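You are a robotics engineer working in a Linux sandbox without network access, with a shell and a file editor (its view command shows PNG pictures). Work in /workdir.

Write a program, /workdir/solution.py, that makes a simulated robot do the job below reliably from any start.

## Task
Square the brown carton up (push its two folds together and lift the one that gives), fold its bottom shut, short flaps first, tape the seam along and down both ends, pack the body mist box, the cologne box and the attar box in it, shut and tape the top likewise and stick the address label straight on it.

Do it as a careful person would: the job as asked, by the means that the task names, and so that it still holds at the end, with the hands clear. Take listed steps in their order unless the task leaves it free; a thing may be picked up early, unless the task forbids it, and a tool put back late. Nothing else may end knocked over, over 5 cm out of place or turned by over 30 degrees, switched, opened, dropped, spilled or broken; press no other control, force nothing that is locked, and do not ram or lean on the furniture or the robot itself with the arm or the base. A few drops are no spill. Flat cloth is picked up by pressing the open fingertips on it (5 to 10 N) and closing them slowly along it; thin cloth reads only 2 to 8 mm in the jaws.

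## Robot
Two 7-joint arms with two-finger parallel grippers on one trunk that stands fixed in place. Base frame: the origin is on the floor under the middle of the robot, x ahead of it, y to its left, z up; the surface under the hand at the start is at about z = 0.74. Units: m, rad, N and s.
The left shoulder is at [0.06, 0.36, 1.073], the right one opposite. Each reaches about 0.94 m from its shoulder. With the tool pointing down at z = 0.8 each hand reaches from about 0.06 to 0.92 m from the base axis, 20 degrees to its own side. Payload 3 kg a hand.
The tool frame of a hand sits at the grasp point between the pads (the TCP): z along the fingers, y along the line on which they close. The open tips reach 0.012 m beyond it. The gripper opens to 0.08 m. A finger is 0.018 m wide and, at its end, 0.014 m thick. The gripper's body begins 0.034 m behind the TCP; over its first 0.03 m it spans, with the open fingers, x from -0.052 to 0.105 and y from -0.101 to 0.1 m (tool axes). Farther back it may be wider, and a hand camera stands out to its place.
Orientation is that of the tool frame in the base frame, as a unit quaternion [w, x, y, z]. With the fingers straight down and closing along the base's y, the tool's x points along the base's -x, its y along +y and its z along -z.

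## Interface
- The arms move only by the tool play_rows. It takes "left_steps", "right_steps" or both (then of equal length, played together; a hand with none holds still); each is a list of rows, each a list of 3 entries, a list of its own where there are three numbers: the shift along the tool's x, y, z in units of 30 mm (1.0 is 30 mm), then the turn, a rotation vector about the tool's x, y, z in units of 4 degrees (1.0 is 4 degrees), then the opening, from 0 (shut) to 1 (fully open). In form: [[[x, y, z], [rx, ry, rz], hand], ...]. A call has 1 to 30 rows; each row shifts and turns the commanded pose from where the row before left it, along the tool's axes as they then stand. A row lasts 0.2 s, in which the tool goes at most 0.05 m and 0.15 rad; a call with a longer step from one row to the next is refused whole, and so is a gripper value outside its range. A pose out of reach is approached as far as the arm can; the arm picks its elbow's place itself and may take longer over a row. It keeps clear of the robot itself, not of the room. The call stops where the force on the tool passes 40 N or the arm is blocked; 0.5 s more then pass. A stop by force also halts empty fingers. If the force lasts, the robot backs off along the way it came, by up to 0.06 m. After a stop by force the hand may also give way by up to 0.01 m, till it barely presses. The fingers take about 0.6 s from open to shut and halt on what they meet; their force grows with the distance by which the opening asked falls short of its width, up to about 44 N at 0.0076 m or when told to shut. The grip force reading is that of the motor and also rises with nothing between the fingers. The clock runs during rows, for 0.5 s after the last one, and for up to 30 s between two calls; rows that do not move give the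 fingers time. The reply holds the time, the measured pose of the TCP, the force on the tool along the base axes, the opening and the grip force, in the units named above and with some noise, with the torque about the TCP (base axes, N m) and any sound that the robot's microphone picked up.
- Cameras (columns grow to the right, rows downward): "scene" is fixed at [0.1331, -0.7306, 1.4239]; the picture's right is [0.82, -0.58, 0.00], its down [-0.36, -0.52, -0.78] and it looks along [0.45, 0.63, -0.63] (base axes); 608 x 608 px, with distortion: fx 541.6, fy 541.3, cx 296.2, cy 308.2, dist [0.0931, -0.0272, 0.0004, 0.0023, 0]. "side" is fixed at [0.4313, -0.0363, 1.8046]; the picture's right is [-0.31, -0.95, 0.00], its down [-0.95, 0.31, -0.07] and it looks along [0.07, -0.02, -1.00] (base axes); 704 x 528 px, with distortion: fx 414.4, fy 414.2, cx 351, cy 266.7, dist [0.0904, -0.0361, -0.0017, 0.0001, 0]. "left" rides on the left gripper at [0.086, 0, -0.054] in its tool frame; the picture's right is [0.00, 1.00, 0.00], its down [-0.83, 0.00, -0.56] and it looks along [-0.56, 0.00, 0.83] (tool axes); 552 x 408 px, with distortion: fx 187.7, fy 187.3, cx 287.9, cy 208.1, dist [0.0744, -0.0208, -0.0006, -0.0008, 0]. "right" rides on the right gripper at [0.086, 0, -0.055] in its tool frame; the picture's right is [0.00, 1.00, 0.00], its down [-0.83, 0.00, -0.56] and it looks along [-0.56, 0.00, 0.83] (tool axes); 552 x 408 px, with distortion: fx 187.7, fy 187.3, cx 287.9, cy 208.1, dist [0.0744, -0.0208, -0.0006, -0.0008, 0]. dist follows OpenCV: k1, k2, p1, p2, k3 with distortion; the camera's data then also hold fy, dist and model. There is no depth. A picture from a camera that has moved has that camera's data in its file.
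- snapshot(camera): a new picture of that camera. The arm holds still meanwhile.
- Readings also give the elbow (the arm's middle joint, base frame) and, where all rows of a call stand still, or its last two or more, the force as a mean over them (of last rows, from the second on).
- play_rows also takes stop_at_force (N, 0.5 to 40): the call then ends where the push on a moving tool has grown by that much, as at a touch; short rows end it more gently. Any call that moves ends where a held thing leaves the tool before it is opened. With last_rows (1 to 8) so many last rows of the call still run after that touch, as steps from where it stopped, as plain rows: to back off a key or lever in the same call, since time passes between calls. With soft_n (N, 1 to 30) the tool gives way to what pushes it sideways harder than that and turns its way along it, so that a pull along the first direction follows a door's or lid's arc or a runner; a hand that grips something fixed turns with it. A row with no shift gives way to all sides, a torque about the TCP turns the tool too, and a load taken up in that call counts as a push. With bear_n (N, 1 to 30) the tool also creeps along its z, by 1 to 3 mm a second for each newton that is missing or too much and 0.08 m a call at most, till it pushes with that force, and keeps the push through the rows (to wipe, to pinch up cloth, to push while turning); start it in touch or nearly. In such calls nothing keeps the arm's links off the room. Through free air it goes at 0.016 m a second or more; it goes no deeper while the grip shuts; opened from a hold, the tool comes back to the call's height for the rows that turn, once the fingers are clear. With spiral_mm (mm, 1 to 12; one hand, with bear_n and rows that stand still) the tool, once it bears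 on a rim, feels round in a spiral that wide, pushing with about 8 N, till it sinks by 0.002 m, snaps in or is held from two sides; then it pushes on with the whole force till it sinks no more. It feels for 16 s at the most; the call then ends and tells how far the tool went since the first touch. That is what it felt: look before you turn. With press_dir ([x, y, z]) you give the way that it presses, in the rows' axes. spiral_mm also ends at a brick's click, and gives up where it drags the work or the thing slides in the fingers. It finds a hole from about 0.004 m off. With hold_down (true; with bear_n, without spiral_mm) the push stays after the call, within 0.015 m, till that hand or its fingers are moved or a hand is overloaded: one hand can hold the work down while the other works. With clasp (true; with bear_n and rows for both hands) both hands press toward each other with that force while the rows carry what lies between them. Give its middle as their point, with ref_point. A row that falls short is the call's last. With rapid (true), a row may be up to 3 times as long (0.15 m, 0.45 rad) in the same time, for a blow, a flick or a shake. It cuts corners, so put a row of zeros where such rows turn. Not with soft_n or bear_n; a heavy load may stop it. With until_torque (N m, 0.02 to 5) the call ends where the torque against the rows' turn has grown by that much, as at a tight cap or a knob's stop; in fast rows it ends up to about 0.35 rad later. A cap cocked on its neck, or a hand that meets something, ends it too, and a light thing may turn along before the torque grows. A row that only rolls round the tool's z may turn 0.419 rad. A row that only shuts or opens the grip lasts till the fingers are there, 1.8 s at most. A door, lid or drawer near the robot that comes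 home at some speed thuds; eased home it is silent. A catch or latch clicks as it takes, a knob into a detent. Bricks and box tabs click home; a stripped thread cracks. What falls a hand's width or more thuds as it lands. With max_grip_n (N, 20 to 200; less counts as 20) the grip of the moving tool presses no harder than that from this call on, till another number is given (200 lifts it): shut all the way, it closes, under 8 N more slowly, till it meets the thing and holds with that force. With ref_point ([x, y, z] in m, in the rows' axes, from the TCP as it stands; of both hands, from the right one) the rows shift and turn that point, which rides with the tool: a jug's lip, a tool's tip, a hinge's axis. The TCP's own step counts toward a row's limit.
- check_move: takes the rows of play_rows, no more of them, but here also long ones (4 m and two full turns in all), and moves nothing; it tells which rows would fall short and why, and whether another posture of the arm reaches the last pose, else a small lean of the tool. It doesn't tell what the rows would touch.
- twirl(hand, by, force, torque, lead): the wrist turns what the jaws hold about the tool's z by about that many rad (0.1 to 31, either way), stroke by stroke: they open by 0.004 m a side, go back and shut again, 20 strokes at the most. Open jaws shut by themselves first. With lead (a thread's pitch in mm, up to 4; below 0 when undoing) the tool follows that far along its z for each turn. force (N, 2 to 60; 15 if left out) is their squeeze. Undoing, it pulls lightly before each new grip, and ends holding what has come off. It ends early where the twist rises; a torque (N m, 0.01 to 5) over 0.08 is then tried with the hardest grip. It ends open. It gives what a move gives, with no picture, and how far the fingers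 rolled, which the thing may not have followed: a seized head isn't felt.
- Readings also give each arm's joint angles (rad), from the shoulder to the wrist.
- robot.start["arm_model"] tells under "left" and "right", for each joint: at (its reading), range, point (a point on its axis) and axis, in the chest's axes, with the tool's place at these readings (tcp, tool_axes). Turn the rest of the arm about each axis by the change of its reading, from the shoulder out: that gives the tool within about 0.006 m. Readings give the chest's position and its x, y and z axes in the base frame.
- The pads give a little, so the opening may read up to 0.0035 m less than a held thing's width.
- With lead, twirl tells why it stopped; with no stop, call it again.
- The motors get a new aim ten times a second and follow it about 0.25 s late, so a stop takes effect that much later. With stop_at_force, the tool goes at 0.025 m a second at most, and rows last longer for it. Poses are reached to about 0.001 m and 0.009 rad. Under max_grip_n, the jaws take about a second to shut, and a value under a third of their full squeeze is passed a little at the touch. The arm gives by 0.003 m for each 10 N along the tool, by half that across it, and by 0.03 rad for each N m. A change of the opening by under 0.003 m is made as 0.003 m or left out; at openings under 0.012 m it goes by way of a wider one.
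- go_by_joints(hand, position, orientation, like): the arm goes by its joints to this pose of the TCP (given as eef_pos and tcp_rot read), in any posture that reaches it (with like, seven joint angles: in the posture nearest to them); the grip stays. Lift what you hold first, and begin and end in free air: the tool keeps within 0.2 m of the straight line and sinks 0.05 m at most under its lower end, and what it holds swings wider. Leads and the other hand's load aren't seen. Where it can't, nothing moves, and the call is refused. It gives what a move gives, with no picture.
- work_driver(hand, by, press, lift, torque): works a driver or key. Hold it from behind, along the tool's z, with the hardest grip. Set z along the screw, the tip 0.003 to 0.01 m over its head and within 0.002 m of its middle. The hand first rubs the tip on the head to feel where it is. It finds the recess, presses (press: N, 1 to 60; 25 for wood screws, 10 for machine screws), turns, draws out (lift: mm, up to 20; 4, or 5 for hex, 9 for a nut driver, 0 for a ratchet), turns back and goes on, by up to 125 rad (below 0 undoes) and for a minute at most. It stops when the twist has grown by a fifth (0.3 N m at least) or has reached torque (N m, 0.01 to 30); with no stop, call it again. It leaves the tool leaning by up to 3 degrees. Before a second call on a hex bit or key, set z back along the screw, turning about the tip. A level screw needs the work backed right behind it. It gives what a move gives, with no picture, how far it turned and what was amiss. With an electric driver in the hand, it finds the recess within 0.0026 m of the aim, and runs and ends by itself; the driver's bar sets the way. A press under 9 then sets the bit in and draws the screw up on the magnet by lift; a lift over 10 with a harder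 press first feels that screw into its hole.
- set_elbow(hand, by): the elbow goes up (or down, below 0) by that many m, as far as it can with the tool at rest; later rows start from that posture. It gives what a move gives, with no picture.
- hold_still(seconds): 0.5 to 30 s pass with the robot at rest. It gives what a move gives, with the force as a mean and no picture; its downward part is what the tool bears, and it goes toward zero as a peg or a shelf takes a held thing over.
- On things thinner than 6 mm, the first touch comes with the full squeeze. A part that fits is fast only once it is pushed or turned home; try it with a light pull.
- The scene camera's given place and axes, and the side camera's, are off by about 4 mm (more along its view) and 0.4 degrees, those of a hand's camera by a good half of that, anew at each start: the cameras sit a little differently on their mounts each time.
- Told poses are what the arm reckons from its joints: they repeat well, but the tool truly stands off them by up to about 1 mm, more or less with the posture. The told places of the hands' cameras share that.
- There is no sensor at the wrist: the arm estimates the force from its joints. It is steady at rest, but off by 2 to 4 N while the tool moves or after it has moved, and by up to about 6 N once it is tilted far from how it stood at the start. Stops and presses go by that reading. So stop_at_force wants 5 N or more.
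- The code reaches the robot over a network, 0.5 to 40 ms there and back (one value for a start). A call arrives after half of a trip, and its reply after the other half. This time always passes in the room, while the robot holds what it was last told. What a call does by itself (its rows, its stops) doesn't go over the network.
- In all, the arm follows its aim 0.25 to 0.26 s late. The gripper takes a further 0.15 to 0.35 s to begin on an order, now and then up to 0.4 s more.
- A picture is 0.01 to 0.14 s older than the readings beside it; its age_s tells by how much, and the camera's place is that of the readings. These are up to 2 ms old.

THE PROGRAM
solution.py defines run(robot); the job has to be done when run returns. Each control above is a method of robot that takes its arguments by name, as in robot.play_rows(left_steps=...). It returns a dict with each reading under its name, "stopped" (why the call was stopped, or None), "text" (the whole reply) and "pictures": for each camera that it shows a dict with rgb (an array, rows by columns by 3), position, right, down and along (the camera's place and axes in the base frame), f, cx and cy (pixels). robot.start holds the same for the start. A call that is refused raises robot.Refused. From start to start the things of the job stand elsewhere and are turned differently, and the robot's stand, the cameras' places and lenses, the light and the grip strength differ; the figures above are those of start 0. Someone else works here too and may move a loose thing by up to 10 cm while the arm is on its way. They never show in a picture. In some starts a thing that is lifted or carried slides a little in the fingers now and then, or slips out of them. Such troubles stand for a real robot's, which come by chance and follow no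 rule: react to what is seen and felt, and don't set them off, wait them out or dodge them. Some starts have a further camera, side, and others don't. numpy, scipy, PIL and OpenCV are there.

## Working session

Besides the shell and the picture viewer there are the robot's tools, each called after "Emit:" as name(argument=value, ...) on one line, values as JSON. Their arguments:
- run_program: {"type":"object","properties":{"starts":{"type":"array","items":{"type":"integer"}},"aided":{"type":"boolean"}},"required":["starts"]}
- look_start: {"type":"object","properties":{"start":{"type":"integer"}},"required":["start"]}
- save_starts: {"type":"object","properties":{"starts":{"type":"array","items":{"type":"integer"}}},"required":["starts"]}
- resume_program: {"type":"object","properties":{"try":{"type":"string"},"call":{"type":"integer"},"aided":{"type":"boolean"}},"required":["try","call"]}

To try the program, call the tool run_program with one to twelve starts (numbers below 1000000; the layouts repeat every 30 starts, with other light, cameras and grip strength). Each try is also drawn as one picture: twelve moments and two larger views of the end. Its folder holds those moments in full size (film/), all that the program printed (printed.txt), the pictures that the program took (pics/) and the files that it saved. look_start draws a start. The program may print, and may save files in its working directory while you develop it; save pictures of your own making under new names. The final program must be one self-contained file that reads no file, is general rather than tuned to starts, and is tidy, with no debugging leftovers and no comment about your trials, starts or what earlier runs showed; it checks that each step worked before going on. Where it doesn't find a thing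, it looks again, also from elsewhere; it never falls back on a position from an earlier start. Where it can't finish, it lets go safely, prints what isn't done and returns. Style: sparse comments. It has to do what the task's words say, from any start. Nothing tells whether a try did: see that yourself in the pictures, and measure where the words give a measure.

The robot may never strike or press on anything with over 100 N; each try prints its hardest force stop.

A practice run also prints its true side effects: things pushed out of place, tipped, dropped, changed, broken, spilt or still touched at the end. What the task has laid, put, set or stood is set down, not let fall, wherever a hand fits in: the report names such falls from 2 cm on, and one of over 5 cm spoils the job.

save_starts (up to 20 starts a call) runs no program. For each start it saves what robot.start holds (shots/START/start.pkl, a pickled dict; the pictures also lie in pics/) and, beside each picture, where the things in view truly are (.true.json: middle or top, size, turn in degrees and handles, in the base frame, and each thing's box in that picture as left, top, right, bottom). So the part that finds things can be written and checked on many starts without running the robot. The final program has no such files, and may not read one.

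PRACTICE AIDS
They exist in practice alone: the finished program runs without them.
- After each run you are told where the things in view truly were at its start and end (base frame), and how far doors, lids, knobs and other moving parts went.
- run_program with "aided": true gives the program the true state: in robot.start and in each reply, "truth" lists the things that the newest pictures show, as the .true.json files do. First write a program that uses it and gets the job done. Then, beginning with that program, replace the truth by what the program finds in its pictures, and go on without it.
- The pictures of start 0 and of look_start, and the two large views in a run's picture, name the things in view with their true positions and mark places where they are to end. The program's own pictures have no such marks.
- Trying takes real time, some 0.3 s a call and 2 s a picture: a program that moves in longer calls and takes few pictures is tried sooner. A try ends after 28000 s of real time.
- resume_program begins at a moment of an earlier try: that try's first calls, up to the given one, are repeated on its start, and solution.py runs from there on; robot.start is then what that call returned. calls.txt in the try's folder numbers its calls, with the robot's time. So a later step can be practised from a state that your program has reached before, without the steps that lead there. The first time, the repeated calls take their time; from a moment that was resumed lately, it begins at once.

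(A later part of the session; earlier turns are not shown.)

Emit:
run_program(starts=[20,21,22,24,28,7,14,23], aided=true)

```text
start 20: the program ran to its end; ended at 213 s after 123 calls; force stops 0; side effects: none; picture: runs/044_start20/film.png
truly, at the start (base frame, m): brown carton middle [0.4, -0.184, 0.742], turned -87.0 degrees; body mist box middle [0.384, 0.005, 0.758], turned 175.0 degrees; brown carton inside top [0.355, -0.187, 0.813], turned -87.0 degrees; cologne box middle [0.557, 0.024, 0.758], turned -87.0 degrees; attar box middle [0.533, 0.162, 0.758], turned -67.0 degrees; address label middle [0.658, -0.171, 0.815], turned -99.0 degrees; brown carton back top flap middle [0.493, -0.32, 0.751], turned to 0.0 degrees (shut 90.0, open 0.0); brown carton right top flap middle [0.491, -0.35, 0.744], turned to -0.0 degrees (shut 90.0, open 0.0); brown carton back wall middle [0.407, -0.324, 0.751], turned to 178.0 degrees (shut 90.0, open 0.0); brown carton right wall middle [0.409, -0.354, 0.744], turned to 2.0 degrees (shut 90.0, open 0.0); brown carton front top flap middle [0.486, -0.18, 0.742], turned to 0.0 degrees (shut 90.0, open 0.0); brown carton right bottom flap middle [0.326, -0.358, 0.744], turned to -0.0 degrees (shut 90.0, open 0.0); brown carton left top flap middle [0.48, -0.15, 0.748], turned to 0.0 degrees (shut 90.0, open 0.0); brown carton back bottom flap middle [0.321, -0.329, 0.751], turned to 0.0 degrees (shut 90.0, open 0.0); label feeder middle [0.701, -0.177, 0.777], turned -99.0 degrees; brown carton left wall middle [0.398, -0.154, 0.748], turned to 2.0 degrees (shut 90.0, open 0.0)
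truly, at the end (base frame, m): brown carton middle [0.4, -0.184, 0.742], turned -87.0 degrees; body mist box middle [0.82, 0.311, 0.758], turned -179.0 degrees; brown carton inside top [0.355, -0.187, 0.813], turned -87.0 degrees; cologne box middle [0.73, 0.311, 0.758], turned -180.0 degrees; attar box middle [0.459, 0.31, 0.758], turned 135.0 degrees; address label middle [0.658, -0.171, 0.815], turned -99.0 degrees; brown carton left wall middle [0.398, -0.154, 0.748], turned to 2.0 degrees (shut 90.0, open 0.0); brown carton right wall middle [0.409, -0.354, 0.744], turned to 2.0 degrees (shut 90.0, open 0.0); brown carton left bottom flap middle [0.316, -0.159, 0.748], turned to 0.0 degrees (shut 90.0, open 0.0); brown carton back wall middle [0.407, -0.324, 0.751], turned to 178.0 degrees (shut 90.0, open 0.0); brown carton left top flap middle [0.48, -0.15, 0.748], turned to 0.0 degrees (shut 90.0, open 0.0); brown carton right top flap middle [0.491, -0.35, 0.744], turned to -0.0 degrees (shut 90.0, open 0.0); brown carton right bottom flap middle [0.326, -0.358, 0.744], turned to -0.0 degrees (shut 90.0, open 0.0); brown carton front bottom flap middle [0.313, -0.189, 0.742], turned to 0.0 degrees (shut 90.0, open 0.0); brown carton back top flap middle [0.493, -0.32, 0.751], turned to 0.0 degrees (shut 90.0, open 0.0); brown carton back bottom flap middle [0.321, -0.329, 0.751], turned to 0.0 degrees (shut 90.0, open 0.0)
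truly, parts that move: brown carton back top flap turns from 90 (shut) to 0 (open) degrees: 0 at the start, 0 to 0 on the way, 0 at the end; brown carton right top flap turns from 90 (shut) to 0 (open) degrees: -0 at the start, -0 to -0 on the way, -0 at the end; brown carton back wall turns from 90 (shut) to 0 (open) degrees: 178 at the start, 178 to 178 on the way, 178 at the end; brown carton right wall turns from 90 (shut) to 0 (open) degrees: 2 at the start, 2 to 2 on the way, 2 at the end; brown carton front top flap turns from 90 (shut) to 0 (open) degrees: 0 at the start, 0 to 0 on the way, 0 at the end; brown carton right bottom flap turns from 90 (shut) to 0 (open) degrees: -0 at the start, -0 to -0 on the way, -0 at the end; brown carton left top flap turns from 90 (shut) to 0 (open) degrees: 0 at the start, 0 to 0 on the way, 0 at the end; brown carton back bottom flap turns from 90 (shut) to 0 (open) degrees: 0 at the start, 0 to 0 on the way, 0 at the end
Stopped at 1 squaring the carton up Failed('the flat carton was not where it had been')

start 21: the program ran to its end; ended at 216 s after 129 calls; force stops 0; side effects: none; picture: runs/044_start21/film.png
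truly, at the start (base frame, m): brown carton middle [0.454, -0.159, 0.742], turned -51.0 degrees; body mist box middle [0.533, 0.206, 0.758], turned 75.0 degrees; brown carton inside top [0.419, -0.187, 0.813], turned -51.0 degrees; cologne box middle [0.546, 0.051, 0.758], turned -66.0 degrees; attar box middle [0.409, 0.199, 0.758], turned 153.0 degrees; address label middle [0.674, 0.081, 0.815], turned -53.0 degrees; label feeder middle [0.708, 0.107, 0.777], turned -53.0 degrees; brown carton back top flap middle [0.609, -0.213, 0.751], turned to 0.0 degrees (shut 90.0, open 0.0); brown carton back wall middle [0.542, -0.267, 0.751], turned to 178.0 degrees (shut 90.0, open 0.0); brown carton back bottom flap middle [0.475, -0.322, 0.751], turned to 0.0 degrees (shut 90.0, open 0.0); brown carton right bottom flap middle [0.497, -0.343, 0.744], turned to -0.0 degrees (shut 90.0, open 0.0); brown carton front top flap middle [0.521, -0.104, 0.742], turned to 0.0 degrees (shut 90.0, open 0.0); brown carton left top flap middle [0.499, -0.083, 0.748], turned to 0.0 degrees (shut 90.0, open 0.0); brown carton left wall middle [0.435, -0.135, 0.748], turned to 2.0 degrees (shut 90.0, open 0.0); brown carton front bottom flap middle [0.387, -0.213, 0.742], turned to 0.0 degrees (shut 90.0, open 0.0); brown carton left bottom flap middle [0.371, -0.187, 0.748], turned to 0.0 degrees (shut 90.0, open 0.0)
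truly, at the end (base frame, m): brown carton middle [0.463, -0.145, 0.742], turned -78.0 degrees; body mist box middle [0.82, 0.368, 0.758], turned 0.0 degrees; brown carton inside top [0.419, -0.154, 0.814], turned -78.0 degrees; cologne box middle [0.73, 0.37, 0.758], turned 0.0 degrees; attar box middle [0.461, 0.371, 0.758], turned -46.0 degrees; address label middle [0.674, 0.081, 0.815], turned -53.0 degrees; brown carton left wall middle [0.456, -0.115, 0.748], turned to 2.0 degrees (shut 90.0, open 0.0); brown carton right wall middle [0.499, -0.311, 0.744], turned to 2.0 degrees (shut 90.0, open 0.0); brown carton left bottom flap middle [0.376, -0.133, 0.748], turned to 0.0 degrees (shut 90.0, open 0.0); brown carton back wall middle [0.492, -0.281, 0.751], turned to 178.0 degrees (shut 90.0, open 0.0); brown carton right top flap middle [0.579, -0.293, 0.744], turned to -0.0 degrees (shut 90.0, open 0.0); brown carton left top flap middle [0.537, -0.098, 0.748], turned to 0.4 degrees (shut 90.0, open 0.0); brown carton right bottom flap middle [0.418, -0.328, 0.744], turned to -0.1 degrees (shut 90.0, open 0.0); brown carton back top flap middle [0.577, -0.263, 0.751], turned to 0.0 degrees (shut 90.0, open 0.0); brown carton front bottom flap middle [0.378, -0.163, 0.742], turned to 0.0 degrees (shut 90.0, open 0.0); brown carton back bottom flap middle [0.408, -0.3, 0.75], turned to 0.5 degrees (shut 90.0, open 0.0)
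truly, parts that move: brown carton back top flap turns from 90 (shut) to 0 (open) degrees: 0 at the start, 0 to 0 on the way, 0 at the end; brown carton back wall turns from 90 (shut) to 0 (open) degrees: 178 at the start, 178 to 178 on the way, 178 at the end; brown carton back bottom flap turns from 90 (shut) to 0 (open) degrees: 0 at the start, 0 to 0.5 on the way, 0.5 at the end; brown carton right bottom flap turns from 90 (shut) to 0 (open) degrees: -0 at the start, -0.1 to -0 on the way, -0.1 at the end; brown carton front top flap turns from 90 (shut) to 0 (open) degrees: 0 at the start, 0 to 0 on the way, -0 at the end; brown carton left top flap turns from 90 (shut) to 0 (open) degrees: 0 at the start, 0 to 0.4 on the way, 0.4 at the end; brown carton left wall turns from 90 (shut) to 0 (open) degrees: 2 at the start, 2 to 2 on the way, 2 at the end; brown carton front bottom flap turns from 90 (shut) to 0 (open) degrees: 0 at the start, 0 to 0 on the way, 0 at the end
Stopped at 1 squaring the carton up Failed('the flat carton was not where it had been')

start 22: the program ran to its end; ended at 203 s after 118 calls; force stops 0; side effects: none; picture: runs/044_start22/film.png
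truly, at the start (base frame, m): brown carton middle [0.403, -0.099, 0.742], turned -78.0 degrees; body mist box middle [0.445, 0.163, 0.758], turned -51.0 degrees; brown carton inside top [0.359, -0.108, 0.813], turned -78.0 degrees; cologne box middle [0.591, 0.179, 0.758], turned -90.0 degrees; attar box middle [0.311, 0.082, 0.758], turned -91.0 degrees; address label middle [0.635, 0.027, 0.815], turned -81.0 degrees; carton leaflet middle [0.845, -0.294, 0.873], turned -82.0 degrees; label feeder middle [0.678, 0.034, 0.777], turned -81.0 degrees; brown carton back top flap middle [0.516, -0.218, 0.751], turned to 0.0 degrees (shut 90.0, open 0.0); brown carton right top flap middle [0.518, -0.249, 0.744], turned to -0.0 degrees (shut 90.0, open 0.0); brown carton front top flap middle [0.487, -0.082, 0.742], turned to 0.0 degrees (shut 90.0, open 0.0); brown carton left top flap middle [0.477, -0.053, 0.748], turned to 0.0 degrees (shut 90.0, open 0.0); brown carton back wall middle [0.432, -0.236, 0.751], turned to 178.0 degrees (shut 90.0, open 0.0); brown carton right wall middle [0.438, -0.266, 0.744], turned to 2.0 degrees (shut 90.0, open 0.0); brown carton left wall middle [0.397, -0.07, 0.748], turned to 2.0 degrees (shut 90.0, open 0.0); red tape gun middle [0.542, -0.476, 0.769], turned 2.0 degrees
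truly, at the end (base frame, m): brown carton middle [0.442, -0.062, 0.742], turned -90.0 degrees; body mist box middle [0.82, 0.402, 0.758], turned 180.0 degrees; brown carton inside top [0.397, -0.062, 0.813], turned -90.0 degrees; cologne box middle [0.702, 0.4, 0.758], turned 0.0 degrees; attar box middle [0.697, 0.243, 0.758], turned 124.0 degrees; address label middle [0.635, 0.027, 0.815], turned -81.0 degrees; brown carton left wall middle [0.442, -0.032, 0.748], turned to 2.0 degrees (shut 90.0, open 0.0); brown carton right wall middle [0.441, -0.232, 0.744], turned to 2.0 degrees (shut 90.0, open 0.0); brown carton back wall middle [0.441, -0.202, 0.751], turned to 178.0 degrees (shut 90.0, open 0.0); brown carton left bottom flap middle [0.359, -0.031, 0.748], turned to 0.0 degrees (shut 90.0, open 0.0); brown carton left top flap middle [0.524, -0.032, 0.748], turned to 0.0 degrees (shut 90.0, open 0.0); brown carton right top flap middle [0.523, -0.232, 0.744], turned to -0.0 degrees (shut 90.0, open 0.0); brown carton right bottom flap middle [0.358, -0.232, 0.744], turned to -0.0 degrees (shut 90.0, open 0.0); brown carton back top flap middle [0.527, -0.202, 0.751], turned to 0.0 degrees (shut 90.0, open 0.0); brown carton back bottom flap middle [0.355, -0.201, 0.751], turned to 0.0 degrees (shut 90.0, open 0.0); brown carton front bottom flap middle [0.355, -0.062, 0.742], turned to 0.0 degrees (shut 90.0, open 0.0)
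truly, parts that move: brown carton back top flap turns from 90 (shut) to 0 (open) degrees: 0 at the start, 0 to 0 on the way, 0 at the end; brown carton right top flap turns from 90 (shut) to 0 (open) degrees: -0 at the start, -0 to -0 on the way, -0 at the end; brown carton front top flap turns from 90 (shut) to 0 (open) degrees: 0 at the start, 0 to 0 on the way, 0 at the end; brown carton left top flap turns from 90 (shut) to 0 (open) degrees: 0 at the start, 0 to 0 on the way, 0 at the end; brown carton back wall turns from 90 (shut) to 0 (open) degrees: 178 at the start, 178 to 178 on the way, 178 at the end; brown carton right wall turns from 90 (shut) to 0 (open) degrees: 2 at the start, 2 to 2 on the way, 2 at the end; brown carton left wall turns from 90 (shut) to 0 (open) degrees: 2 at the start, 2 to 2 on the way, 2 at the end; brown carton right bottom flap turns from 90 (shut) to 0 (open) degrees: -0 at the start, -0 to -0 on the way, -0 at the end
Stopped at 1 squaring the carton up Failed('the flat carton was not where it had been')

start 24: the program ran to its end; ended at 923 s after 484 calls; force stops 0; side effects: none; picture: runs/044_start24/film.png
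truly, at the start (base frame, m): brown carton middle [0.431, -0.185, 0.742], turned -104.0 degrees; body mist box middle [0.354, 0.035, 0.758], turned -152.0 degrees; brown carton inside top [0.388, -0.174, 0.813], turned -104.0 degrees; cologne box middle [0.569, 0.084, 0.758], turned 153.0 degrees; attar box middle [0.359, 0.159, 0.758], turned 115.0 degrees; address label middle [0.606, -0.088, 0.815], turned -70.0 degrees; brown carton back top flap middle [0.481, -0.341, 0.751], turned to 0.0 degrees (shut 90.0, open 0.0); brown carton back wall middle [0.397, -0.32, 0.751], turned to 178.0 degrees (shut 90.0, open 0.0); brown carton front top flap middle [0.515, -0.206, 0.742], turned to 0.0 degrees (shut 90.0, open 0.0); brown carton left top flap middle [0.519, -0.175, 0.748], turned to 0.0 degrees (shut 90.0, open 0.0); brown carton right top flap middle [0.47, -0.37, 0.744], turned to -0.0 degrees (shut 90.0, open 0.0); brown carton left wall middle [0.439, -0.155, 0.748], turned to 2.0 degrees (shut 90.0, open 0.0); brown carton right wall middle [0.39, -0.35, 0.744], turned to 2.0 degrees (shut 90.0, open 0.0); brown carton back bottom flap middle [0.313, -0.299, 0.751], turned to 0.0 degrees (shut 90.0, open 0.0); label feeder middle [0.646, -0.074, 0.777], turned -70.0 degrees; brown carton left bottom flap middle [0.359, -0.135, 0.748], turned to 0.0 degrees (shut 90.0, open 0.0)
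truly, at the end (base frame, m): brown carton middle [0.404, -0.18, 0.742], turned -91.0 degrees; body mist box middle [0.354, 0.035, 0.758], turned -152.0 degrees; brown carton inside top [0.359, -0.18, 0.813], turned -91.0 degrees; cologne box middle [0.821, 0.311, 0.758], turned 180.0 degrees; attar box middle [0.7, 0.309, 0.758], turned -1.0 degrees; address label middle [0.606, -0.088, 0.815], turned -70.0 degrees; brown carton left wall middle [0.404, -0.15, 0.748], turned to 2.0 degrees (shut 90.0, open 0.0); brown carton right wall middle [0.401, -0.351, 0.744], turned to 2.0 degrees (shut 90.0, open 0.0); brown carton left bottom flap middle [0.322, -0.149, 0.748], turned to 0.0 degrees (shut 90.0, open 0.0); brown carton back wall middle [0.401, -0.32, 0.751], turned to 178.0 degrees (shut 90.0, open 0.0); brown carton right bottom flap middle [0.318, -0.349, 0.744], turned to -0.0 degrees (shut 90.0, open 0.0); brown carton right top flap middle [0.483, -0.352, 0.744], turned to -0.1 degrees (shut 90.0, open 0.0); brown carton left top flap middle [0.487, -0.152, 0.748], turned to 0.4 degrees (shut 90.0, open 0.0); brown carton back bottom flap middle [0.315, -0.319, 0.751], turned to 0.0 degrees (shut 90.0, open 0.0); brown carton back top flap middle [0.488, -0.322, 0.75], turned to 0.5 degrees (shut 90.0, open 0.0); brown carton front bottom flap middle [0.318, -0.179, 0.742], turned to 0.0 degrees (shut 90.0, open 0.0)
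truly, parts that move: brown carton back top flap turns from 90 (shut) to 0 (open) degrees: 0 at the start, 0 to 0.5 on the way, 0.5 at the end; brown carton back wall turns from 90 (shut) to 0 (open) degrees: 178 at the start, 178 to 178 on the way, 178 at the end; brown carton front top flap turns from 90 (shut) to 0 (open) degrees: 0 at the start, 0 to 0 on the way, 0 at the end; brown carton left top flap turns from 90 (shut) to 0 (open) degrees: 0 at the start, 0 to 0.4 on the way, 0.4 at the end; brown carton right top flap turns from 90 (shut) to 0 (open) degrees: -0 at the start, -0.1 to -0 on the way, -0.1 at the end; brown carton left wall turns from 90 (shut) to 0 (open) degrees: 2 at the start, 2 to 2 on the way, 2 at the end; brown carton right wall turns from 90 (shut) to 0 (open) degrees: 2 at the start, 2 to 2 on the way, 2 at the end; brown carton back bottom flap turns from 90 (shut) to 0 (open) degrees: 0 at the start, 0 to 0 on the way, 0 at the end
Stopped at 1 squaring the carton up Failed('the flat carton was not where it had been')

start 28: the program ran to its end; ended at 198 s after 115 calls; force stops 0; side effects: none; picture: runs/044_start28/film.png
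truly, at the start (base frame, m): brown carton middle [0.577, -0.218, 0.742], turned -106.0 degrees; body mist box middle [0.639, -0.031, 0.758], turned 97.0 degrees; brown carton inside top [0.534, -0.206, 0.813], turned -106.0 degrees; cologne box middle [0.586, 0.174, 0.758], turned 45.0 degrees; attar box middle [0.462, 0.038, 0.758], turned 43.0 degrees; address label middle [0.76, -0.007, 0.815], turned -102.0 degrees; brown carton back bottom flap middle [0.455, -0.328, 0.751], turned to 0.0 degrees (shut 90.0, open 0.0); brown carton front bottom flap middle [0.494, -0.194, 0.742], turned to 0.0 degrees (shut 90.0, open 0.0); brown carton right bottom flap middle [0.451, -0.359, 0.744], turned to -0.0 degrees (shut 90.0, open 0.0); brown carton left bottom flap middle [0.506, -0.166, 0.748], turned to 0.0 degrees (shut 90.0, open 0.0); brown carton back wall middle [0.538, -0.352, 0.751], turned to 178.0 degrees (shut 90.0, open 0.0); brown carton right wall middle [0.53, -0.382, 0.744], turned to 2.0 degrees (shut 90.0, open 0.0); brown carton left wall middle [0.585, -0.189, 0.748], turned to 2.0 degrees (shut 90.0, open 0.0); brown carton back top flap middle [0.621, -0.376, 0.751], turned to 0.0 degrees (shut 90.0, open 0.0); brown carton front top flap middle [0.66, -0.242, 0.742], turned to 0.0 degrees (shut 90.0, open 0.0); brown carton right top flap middle [0.609, -0.404, 0.744], turned to -0.0 degrees (shut 90.0, open 0.0)
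truly, at the end (base frame, m): brown carton middle [0.577, -0.218, 0.742], turned -106.0 degrees; body mist box middle [0.82, 0.311, 0.758], turned 0.0 degrees; brown carton inside top [0.534, -0.206, 0.813], turned -106.0 degrees; cologne box middle [0.519, 0.309, 0.758], turned 135.0 degrees; attar box middle [0.792, 0.19, 0.758], turned -90.0 degrees; address label middle [0.76, -0.007, 0.815], turned -102.0 degrees; brown carton left wall middle [0.585, -0.189, 0.748], turned to 2.0 degrees (shut 90.0, open 0.0); brown carton right wall middle [0.53, -0.382, 0.744], turned to 2.0 degrees (shut 90.0, open 0.0); brown carton left bottom flap middle [0.506, -0.166, 0.748], turned to 0.0 degrees (shut 90.0, open 0.0); brown carton left top flap middle [0.664, -0.212, 0.748], turned to 0.0 degrees (shut 90.0, open 0.0); brown carton back wall middle [0.538, -0.352, 0.751], turned to 178.0 degrees (shut 90.0, open 0.0); brown carton right top flap middle [0.609, -0.404, 0.744], turned to -0.0 degrees (shut 90.0, open 0.0); brown carton right bottom flap middle [0.451, -0.359, 0.744], turned to -0.0 degrees (shut 90.0, open 0.0); brown carton front bottom flap middle [0.494, -0.194, 0.742], turned to 0.0 degrees (shut 90.0, open 0.0); brown carton back top flap middle [0.621, -0.376, 0.751], turned to 0.0 degrees (shut 90.0, open 0.0); brown carton back bottom flap middle [0.455, -0.328, 0.751], turned to 0.0 degrees (shut 90.0, open 0.0)
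truly, parts that move: brown carton back bottom flap turns from 90 (shut) to 0 (open) degrees: 0 at the start, 0 to 0 on the way, 0 at the end; brown carton front bottom flap turns from 90 (shut) to 0 (open) degrees: 0 at the start, 0 to 0 on the way, 0 at the end; brown carton right bottom flap turns from 90 (shut) to 0 (open) degrees: -0 at the start, -0 to -0 on the way, -0 at the end; brown carton left bottom flap turns from 90 (shut) to 0 (open) degrees: 0 at the start, 0 to 0 on the way, 0 at the end; brown carton back wall turns from 90 (shut) to 0 (open) degrees: 178 at the start, 178 to 178 on the way, 178 at the end; brown carton right wall turns from 90 (shut) to 0 (open) degrees: 2 at the start, 2 to 2 on the way, 2 at the end; brown carton left wall turns from 90 (shut) to 0 (open) degrees: 2 at the start, 2 to 2 on the way, 2 at the end; brown carton back top flap turns from 90 (shut) to 0 (open) degrees: 0 at the start, 0 to 0 on the way, 0 at the end
Stopped at 1 squaring the carton up Failed('the flat carton was not where it had been')

start 7: the program ran to its end; ended at 206 s after 120 calls; force stops 0; side effects: none; picture: runs/044_start7/film.png
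truly, at the start (base frame, m): brown carton middle [0.372, -0.231, 0.742], turned -66.0 degrees; body mist box middle [0.273, -0.051, 0.758], turned -86.0 degrees; brown carton inside top [0.331, -0.25, 0.813], turned -66.0 degrees; cologne box middle [0.4, 0.021, 0.758], turned -27.0 degrees; attar box middle [0.437, 0.181, 0.758], turned -83.0 degrees; address label middle [0.6, -0.041, 0.815], turned -88.0 degrees; label feeder middle [0.643, -0.039, 0.777], turned -88.0 degrees; brown carton back top flap middle [0.507, -0.324, 0.751], turned to 0.0 degrees (shut 90.0, open 0.0); brown carton back wall middle [0.429, -0.359, 0.751], turned to 178.0 degrees (shut 90.0, open 0.0); brown carton right bottom flap middle [0.366, -0.42, 0.744], turned to -0.0 degrees (shut 90.0, open 0.0); brown carton back bottom flap middle [0.35, -0.394, 0.751], turned to 0.0 degrees (shut 90.0, open 0.0); brown carton left top flap middle [0.435, -0.17, 0.748], turned to 0.0 degrees (shut 90.0, open 0.0); red tape gun middle [0.546, -0.638, 0.769], turned 15.0 degrees; brown carton front top flap middle [0.45, -0.196, 0.742], turned to 0.0 degrees (shut 90.0, open 0.0); brown carton left wall middle [0.359, -0.204, 0.748], turned to 2.0 degrees (shut 90.0, open 0.0); brown carton front bottom flap middle [0.293, -0.267, 0.742], turned to 0.0 degrees (shut 90.0, open 0.0)
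truly, at the end (base frame, m): brown carton middle [0.395, -0.183, 0.742], turned -81.0 degrees; body mist box middle [0.82, 0.309, 0.758], turned 0.0 degrees; brown carton inside top [0.351, -0.19, 0.814], turned -81.0 degrees; cologne box middle [0.7, 0.311, 0.758], turned 0.0 degrees; attar box middle [0.791, 0.189, 0.758], turned -90.0 degrees; address label middle [0.6, -0.041, 0.815], turned -88.0 degrees; brown carton left wall middle [0.39, -0.153, 0.748], turned to 2.0 degrees (shut 90.0, open 0.0); brown carton right wall middle [0.423, -0.351, 0.744], turned to 2.0 degrees (shut 90.0, open 0.0); brown carton left bottom flap middle [0.309, -0.166, 0.748], turned to 0.0 degrees (shut 90.0, open 0.0); brown carton left top flap middle [0.472, -0.139, 0.748], turned to 0.4 degrees (shut 90.0, open 0.0); brown carton back wall middle [0.418, -0.321, 0.751], turned to 178.0 degrees (shut 90.0, open 0.0); brown carton right top flap middle [0.504, -0.337, 0.744], turned to -0.0 degrees (shut 90.0, open 0.0); brown carton right bottom flap middle [0.342, -0.364, 0.744], turned to -0.0 degrees (shut 90.0, open 0.0); brown carton front bottom flap middle [0.31, -0.197, 0.742], turned to 0.0 degrees (shut 90.0, open 0.0); brown carton back top flap middle [0.503, -0.306, 0.751], turned to 0.0 degrees (shut 90.0, open 0.0); brown carton front top flap middle [0.48, -0.168, 0.742], turned to -0.0 degrees (shut 90.0, open 0.0)
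truly, parts that move: brown carton back top flap turns from 90 (shut) to 0 (open) degrees: 0 at the start, 0 to 0 on the way, 0 at the end; brown carton back wall turns from 90 (shut) to 0 (open) degrees: 178 at the start, 178 to 178 on the way, 178 at the end; brown carton right bottom flap turns from 90 (shut) to 0 (open) degrees: -0 at the start, -0 to -0 on the way, -0 at the end; brown carton back bottom flap turns from 90 (shut) to 0 (open) degrees: 0 at the start, 0 to 0 on the way, 0 at the end; brown carton left top flap turns from 90 (shut) to 0 (open) degrees: 0 at the start, 0 to 0.5 on the way, 0.4 at the end; brown carton front top flap turns from 90 (shut) to 0 (open) degrees: 0 at the start, 0 to 0 on the way, -0 at the end; brown carton left wall turns from 90 (shut) to 0 (open) degrees: 2 at the start, 2 to 2 on the way, 2 at the end; brown carton front bottom flap turns from 90 (shut) to 0 (open) degrees: 0 at the start, 0 to 0 on the way, 0 at the end
Stopped at 1 squaring the carton up Failed('the flat carton was not where it had been')

start 14: the program ran to its end; ended at 200 s after 121 calls; force stops 0; side effects: none; picture: runs/044_start14/film.png
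truly, at the start (base frame, m): brown carton middle [0.479, -0.077, 0.742], turned -96.0 degrees; body mist box middle [0.333, 0.146, 0.758], turned 177.0 degrees; brown carton inside top [0.434, -0.072, 0.813], turned -96.0 degrees; cologne box middle [0.485, 0.117, 0.758], turned -125.0 degrees; attar box middle [0.475, 0.289, 0.758], turned 69.0 degrees; address label middle [0.616, 0.124, 0.815], turned -64.0 degrees; brown carton back wall middle [0.463, -0.216, 0.751], turned to 178.0 degrees (shut 90.0, open 0.0); brown carton back top flap middle [0.549, -0.225, 0.751], turned to 0.0 degrees (shut 90.0, open 0.0); brown carton right wall middle [0.46, -0.246, 0.744], turned to 2.0 degrees (shut 90.0, open 0.0); brown carton back bottom flap middle [0.377, -0.206, 0.751], turned to 0.0 degrees (shut 90.0, open 0.0); brown carton right top flap middle [0.542, -0.255, 0.744], turned to -0.0 degrees (shut 90.0, open 0.0); brown carton right bottom flap middle [0.378, -0.236, 0.744], turned to -0.0 degrees (shut 90.0, open 0.0); brown carton left wall middle [0.482, -0.047, 0.748], turned to 2.0 degrees (shut 90.0, open 0.0); brown carton front top flap middle [0.564, -0.086, 0.742], turned to 0.0 degrees (shut 90.0, open 0.0); brown carton left top flap middle [0.564, -0.056, 0.748], turned to 0.0 degrees (shut 90.0, open 0.0); brown carton front bottom flap middle [0.393, -0.067, 0.742], turned to 0.0 degrees (shut 90.0, open 0.0)
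truly, at the end (base frame, m): brown carton middle [0.41, -0.02, 0.742], turned -90.0 degrees; body mist box middle [0.82, 0.402, 0.758], turned 180.0 degrees; brown carton inside top [0.366, -0.019, 0.813], turned -90.0 degrees; cologne box middle [0.699, 0.401, 0.758], turned -180.0 degrees; attar box middle [0.76, 0.28, 0.758], turned 90.0 degrees; address label middle [0.616, 0.124, 0.815], turned -64.0 degrees; brown carton left wall middle [0.41, 0.01, 0.748], turned to 2.0 degrees (shut 90.0, open 0.0); brown carton right wall middle [0.409, -0.19, 0.744], turned to 2.0 degrees (shut 90.0, open 0.0); brown carton left bottom flap middle [0.328, 0.011, 0.748], turned to 0.0 degrees (shut 90.0, open 0.0); brown carton back wall middle [0.41, -0.16, 0.751], turned to 178.0 degrees (shut 90.0, open 0.0); brown carton left top flap middle [0.493, 0.01, 0.748], turned to 0.0 degrees (shut 90.0, open 0.0); brown carton right bottom flap middle [0.327, -0.189, 0.744], turned to -0.0 degrees (shut 90.0, open 0.0); brown carton right top flap middle [0.492, -0.19, 0.744], turned to -0.0 degrees (shut 90.0, open 0.0); brown carton front bottom flap middle [0.324, -0.019, 0.742], turned to 0.0 degrees (shut 90.0, open 0.0); brown carton back bottom flap middle [0.323, -0.159, 0.751], turned to 0.0 degrees (shut 90.0, open 0.0); brown carton back top flap middle [0.496, -0.16, 0.751], turned to 0.0 degrees (shut 90.0, open 0.0)
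truly, parts that move: brown carton back wall turns from 90 (shut) to 0 (open) degrees: 178 at the start, 178 to 178 on the way, 178 at the end; brown carton back top flap turns from 90 (shut) to 0 (open) degrees: 0 at the start, 0 to 0 on the way, 0 at the end; brown carton right wall turns from 90 (shut) to 0 (open) degrees: 2 at the start, 2 to 2 on the way, 2 at the end; brown carton back bottom flap turns from 90 (shut) to 0 (open) degrees: 0 at the start, 0 to 0 on the way, 0 at the end; brown carton right top flap turns from 90 (shut) to 0 (open) degrees: -0 at the start, -0 to -0 on the way, -0 at the end; brown carton right bottom flap turns from 90 (shut) to 0 (open) degrees: -0 at the start, -0 to -0 on the way, -0 at the end; brown carton left wall turns from 90 (shut) to 0 (open) degrees: 2 at the start, 2 to 2 on the way, 2 at the end; brown carton front top flap turns from 90 (shut) to 0 (open) degrees: 0 at the start, 0 to 0 on the way, 0 at the end
Stopped at 1 squaring the carton up Failed('the flat carton was not where it had been')

start 23: the program ran to its end; ended at 243 s after 137 calls; force stops 0; side effects: none; picture: runs/044_start23/film.png
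truly, at the start (base frame, m): body mist box middle [0.336, 0.109, 0.758], turned 32.0 degrees; brown carton inside top [0.38, -0.195, 0.813], turned -60.0 degrees; cologne box middle [0.5, 0.031, 0.758], turned -38.0 degrees; attar box middle [0.44, 0.257, 0.758], turned -176.0 degrees; address label middle [0.634, 0.026, 0.815], turned -61.0 degrees; brown carton back top flap middle [0.563, -0.251, 0.751], turned to 0.0 degrees (shut 90.0, open 0.0); brown carton front top flap middle [0.494, -0.13, 0.742], turned to 0.0 degrees (shut 90.0, open 0.0); brown carton back wall middle [0.488, -0.294, 0.751], turned to 178.0 degrees (shut 90.0, open 0.0); brown carton left top flap middle [0.475, -0.106, 0.748], turned to 0.0 degrees (shut 90.0, open 0.0); brown carton right wall middle [0.504, -0.321, 0.744], turned to 2.0 degrees (shut 90.0, open 0.0); label feeder middle [0.672, 0.046, 0.777], turned -61.0 degrees; brown carton left wall middle [0.404, -0.147, 0.748], turned to 2.0 degrees (shut 90.0, open 0.0); brown carton back bottom flap middle [0.414, -0.337, 0.751], turned to 0.0 degrees (shut 90.0, open 0.0); brown carton right bottom flap middle [0.432, -0.361, 0.744], turned to -0.0 degrees (shut 90.0, open 0.0); brown carton front bottom flap middle [0.344, -0.216, 0.742], turned to 0.0 degrees (shut 90.0, open 0.0); brown carton left bottom flap middle [0.332, -0.188, 0.748], turned to 0.0 degrees (shut 90.0, open 0.0)
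truly, at the end (base frame, m): brown carton middle [0.458, -0.141, 0.742], turned -100.0 degrees; body mist box middle [0.82, 0.372, 0.758], turned 0.0 degrees; brown carton inside top [0.414, -0.133, 0.813], turned -100.0 degrees; cologne box middle [0.7, 0.37, 0.758], turned 180.0 degrees; attar box middle [0.79, 0.251, 0.758], turned 90.0 degrees; address label middle [0.634, 0.026, 0.815], turned -61.0 degrees; brown carton left wall middle [0.463, -0.111, 0.748], turned to 2.0 degrees (shut 90.0, open 0.0); brown carton right wall middle [0.429, -0.309, 0.744], turned to 2.0 degrees (shut 90.0, open 0.0); brown carton back wall middle [0.434, -0.279, 0.751], turned to 178.0 degrees (shut 90.0, open 0.0); brown carton left bottom flap middle [0.382, -0.097, 0.748], turned to 0.0 degrees (shut 90.0, open 0.0); brown carton left top flap middle [0.544, -0.125, 0.748], turned to 0.4 degrees (shut 90.0, open 0.0); brown carton right top flap middle [0.51, -0.323, 0.744], turned to -0.0 degrees (shut 90.0, open 0.0); brown carton right bottom flap middle [0.347, -0.294, 0.744], turned to -0.0 degrees (shut 90.0, open 0.0); brown carton back top flap middle [0.519, -0.294, 0.751], turned to 0.0 degrees (shut 90.0, open 0.0); brown carton back bottom flap middle [0.349, -0.264, 0.75], turned to 0.2 degrees (shut 90.0, open 0.0); brown carton front bottom flap middle [0.373, -0.126, 0.742], turned to 0.0 degrees (shut 90.0, open 0.0)
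truly, parts that move: brown carton back top flap turns from 90 (shut) to 0 (open) degrees: 0 at the start, 0 to 0 on the way, 0 at the end; brown carton front top flap turns from 90 (shut) to 0 (open) degrees: 0 at the start, 0 to 0 on the way, 0 at the end; brown carton back wall turns from 90 (shut) to 0 (open) degrees: 178 at the start, 178 to 178 on the way, 178 at the end; brown carton left top flap turns from 90 (shut) to 0 (open) degrees: 0 at the start, 0 to 0.4 on the way, 0.4 at the end; brown carton right wall turns from 90 (shut) to 0 (open) degrees: 2 at the start, 2 to 2 on the way, 2 at the end; brown carton left wall turns from 90 (shut) to 0 (open) degrees: 2 at the start, 2 to 2 on the way, 2 at the end; brown carton back bottom flap turns from 90 (shut) to 0 (open) degrees: 0 at the start, 0 to 0.2 on the way, 0.2 at the end; brown carton right bottom flap turns from 90 (shut) to 0 (open) degrees: -0 at the start, -0 to -0 on the way, -0 at the end
Stopped at 1 squaring the carton up Failed('the flat carton was not where it had been')
```

```bash
cd /workdir && ls && wc -l src/* && cat l.sh && W=220 ./l.sh '@still' 044 | head -80
```

```text
__pycache__
bak
dry.sh
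e.sh
l.sh
mk.sh
old
pics
py.sh
runs
shots
solution.py
src
start0
tmp
tools
v.sh
  122 src/a_base.py
  102 src/b_kin.py
  175 src/c_arms.py
  114 src/dev.py
  142 src/e_poses.py
  182 src/f_cam.py
   78 src/g_looks.py
  204 src/h_scene.py
   49 src/i_keys.py
  548 src/j_job.py
 1716 total
#!/bin/bash
# l.sh [regex] [run prefix] : log lines (default: steps, vision, troubles)
cd /workdir; r=${2:-$(ls runs | tail -1 | cut -c1-3)}
for d in runs/$r*; do echo "--- $d"; grep -E "${1:-^[=@!]}" $d/log.txt | sed -E 's/([LR])\[[^]]*\] F/\1/g; s/ w0\.0[78][0-9]*//g; s/ w0\.0/ w/g; s/ t=[0-9.]*//' | cut -c1-${W:-190}; done
--- runs/044_start14
@still_there 8 body mist box left 1.00 True
@still_there 10 cologne box left 1.00 True
@still_there 12 attar box left 0.94 True
@still_there 16 flat carton left right 0.18 False
@still_there 21 flat carton left right 0.20 False
@still_there 26 flat carton left right 0.18 False
@still_there 31 flat carton left right 0.18 False
--- runs/044_start20
@still_there 8 body mist box left 0.98 True
@still_there 10 cologne box left 0.96 True
@still_there 17 cologne box left 1.00 True
@still_there 19 attar box left 0.96 True
@still_there 23 flat carton left right 0.30 False
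@still_there 28 flat carton left right 0.28 False
@still_there 33 flat carton left right 0.28 False
--- runs/044_start21
@still_there 8 body mist box left 0.82 True
@still_there 10 cologne box left 0.21 False
@still_there 13 cologne box left 1.00 True
@still_there 15 attar box left 0.97 True
@still_there 19 flat carton left right 0.54 False
@still_there 24 flat carton left right 0.51 False
@still_there 29 flat carton left right 0.48 False
@still_there 34 flat carton left right 0.35 False
--- runs/044_start22
@still_there 8 body mist box left 0.73 True
@still_there 10 cologne box left 0.99 True
@still_there 12 attar box left 0.99 True
@still_there 21 flat carton left right 0.30 False
@still_there 26 flat carton left right 0.30 False
@still_there 31 flat carton left right 0.30 False
--- runs/044_start23
@still_there 8 body mist box left 1.00 True
@still_there 10 cologne box left 1.00 True
@still_there 12 attar box left 0.91 True
@still_there 18 flat carton left right 0.29 False
@still_there 23 flat carton left right 0.32 False
@still_there 28 flat carton left right 0.33 False
@still_there 33 flat carton left right 0.38 False
--- runs/044_start24
@still_there 8 cologne box left 1.00 True
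@still_there 10 attar box left 0.97 True
@still_there 12 cologne box left 1.00 True
@still_there 14 cologne box left 1.00 True
@still_there 16 cologne box left 0.81 True
@still_there 18 cologne box left 1.00 True
@still_there 22 cologne box left 1.00 True
@still_there 24 cologne box left 1.00 True
@still_there 26 cologne box left 1.00 True
@still_there 28 cologne box left 0.99 True
@still_there 30 cologne box left 1.00 True
@still_there 37 cologne box left 1.00 True
@still_there 39 cologne box left 1.00 True
@still_there 43 flat carton left right 0.20 False
@still_there 48 cologne box left 1.00 True
@still_there 50 cologne box left 1.00 True
@still_there 52 cologne box left 1.00 True
@still_there 54 cologne box left 1.00 True
@still_there 56 cologne box left 1.00 True
@still_there 58 cologne box left 1.00 True
@still_there 62 flat carton left right 0.20 False
@still_there 67 cologne box left 1.00 True
@still_there 69 cologne box left 1.00 True
@still_there 71 cologne box left 1.00 True
@still_there 73 cologne box left 1.00 True
@still_there 75 cologne box left 1.00 True
@still_there 77 cologne box left 1.00 True
@still_there 81 flat carton left right 0.17 False
--- runs/044_start28
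@still_there 8 body mist box left 0.91 True
@still_there 10 cologne box left 1.00 True
@still_there 12 attar box left 1.00 True
@still_there 16 flat carton left right 0.25 False
@still_there 21 flat carton left right 0.29 False
@still_there 26 flat carton left right 0.36 False
@still_there 31 flat carton left right 0.27 False
--- runs/044_start7
@still_there 8 body mist box left 0.98 True
@still_there 10 cologne box left 1.00 True
```

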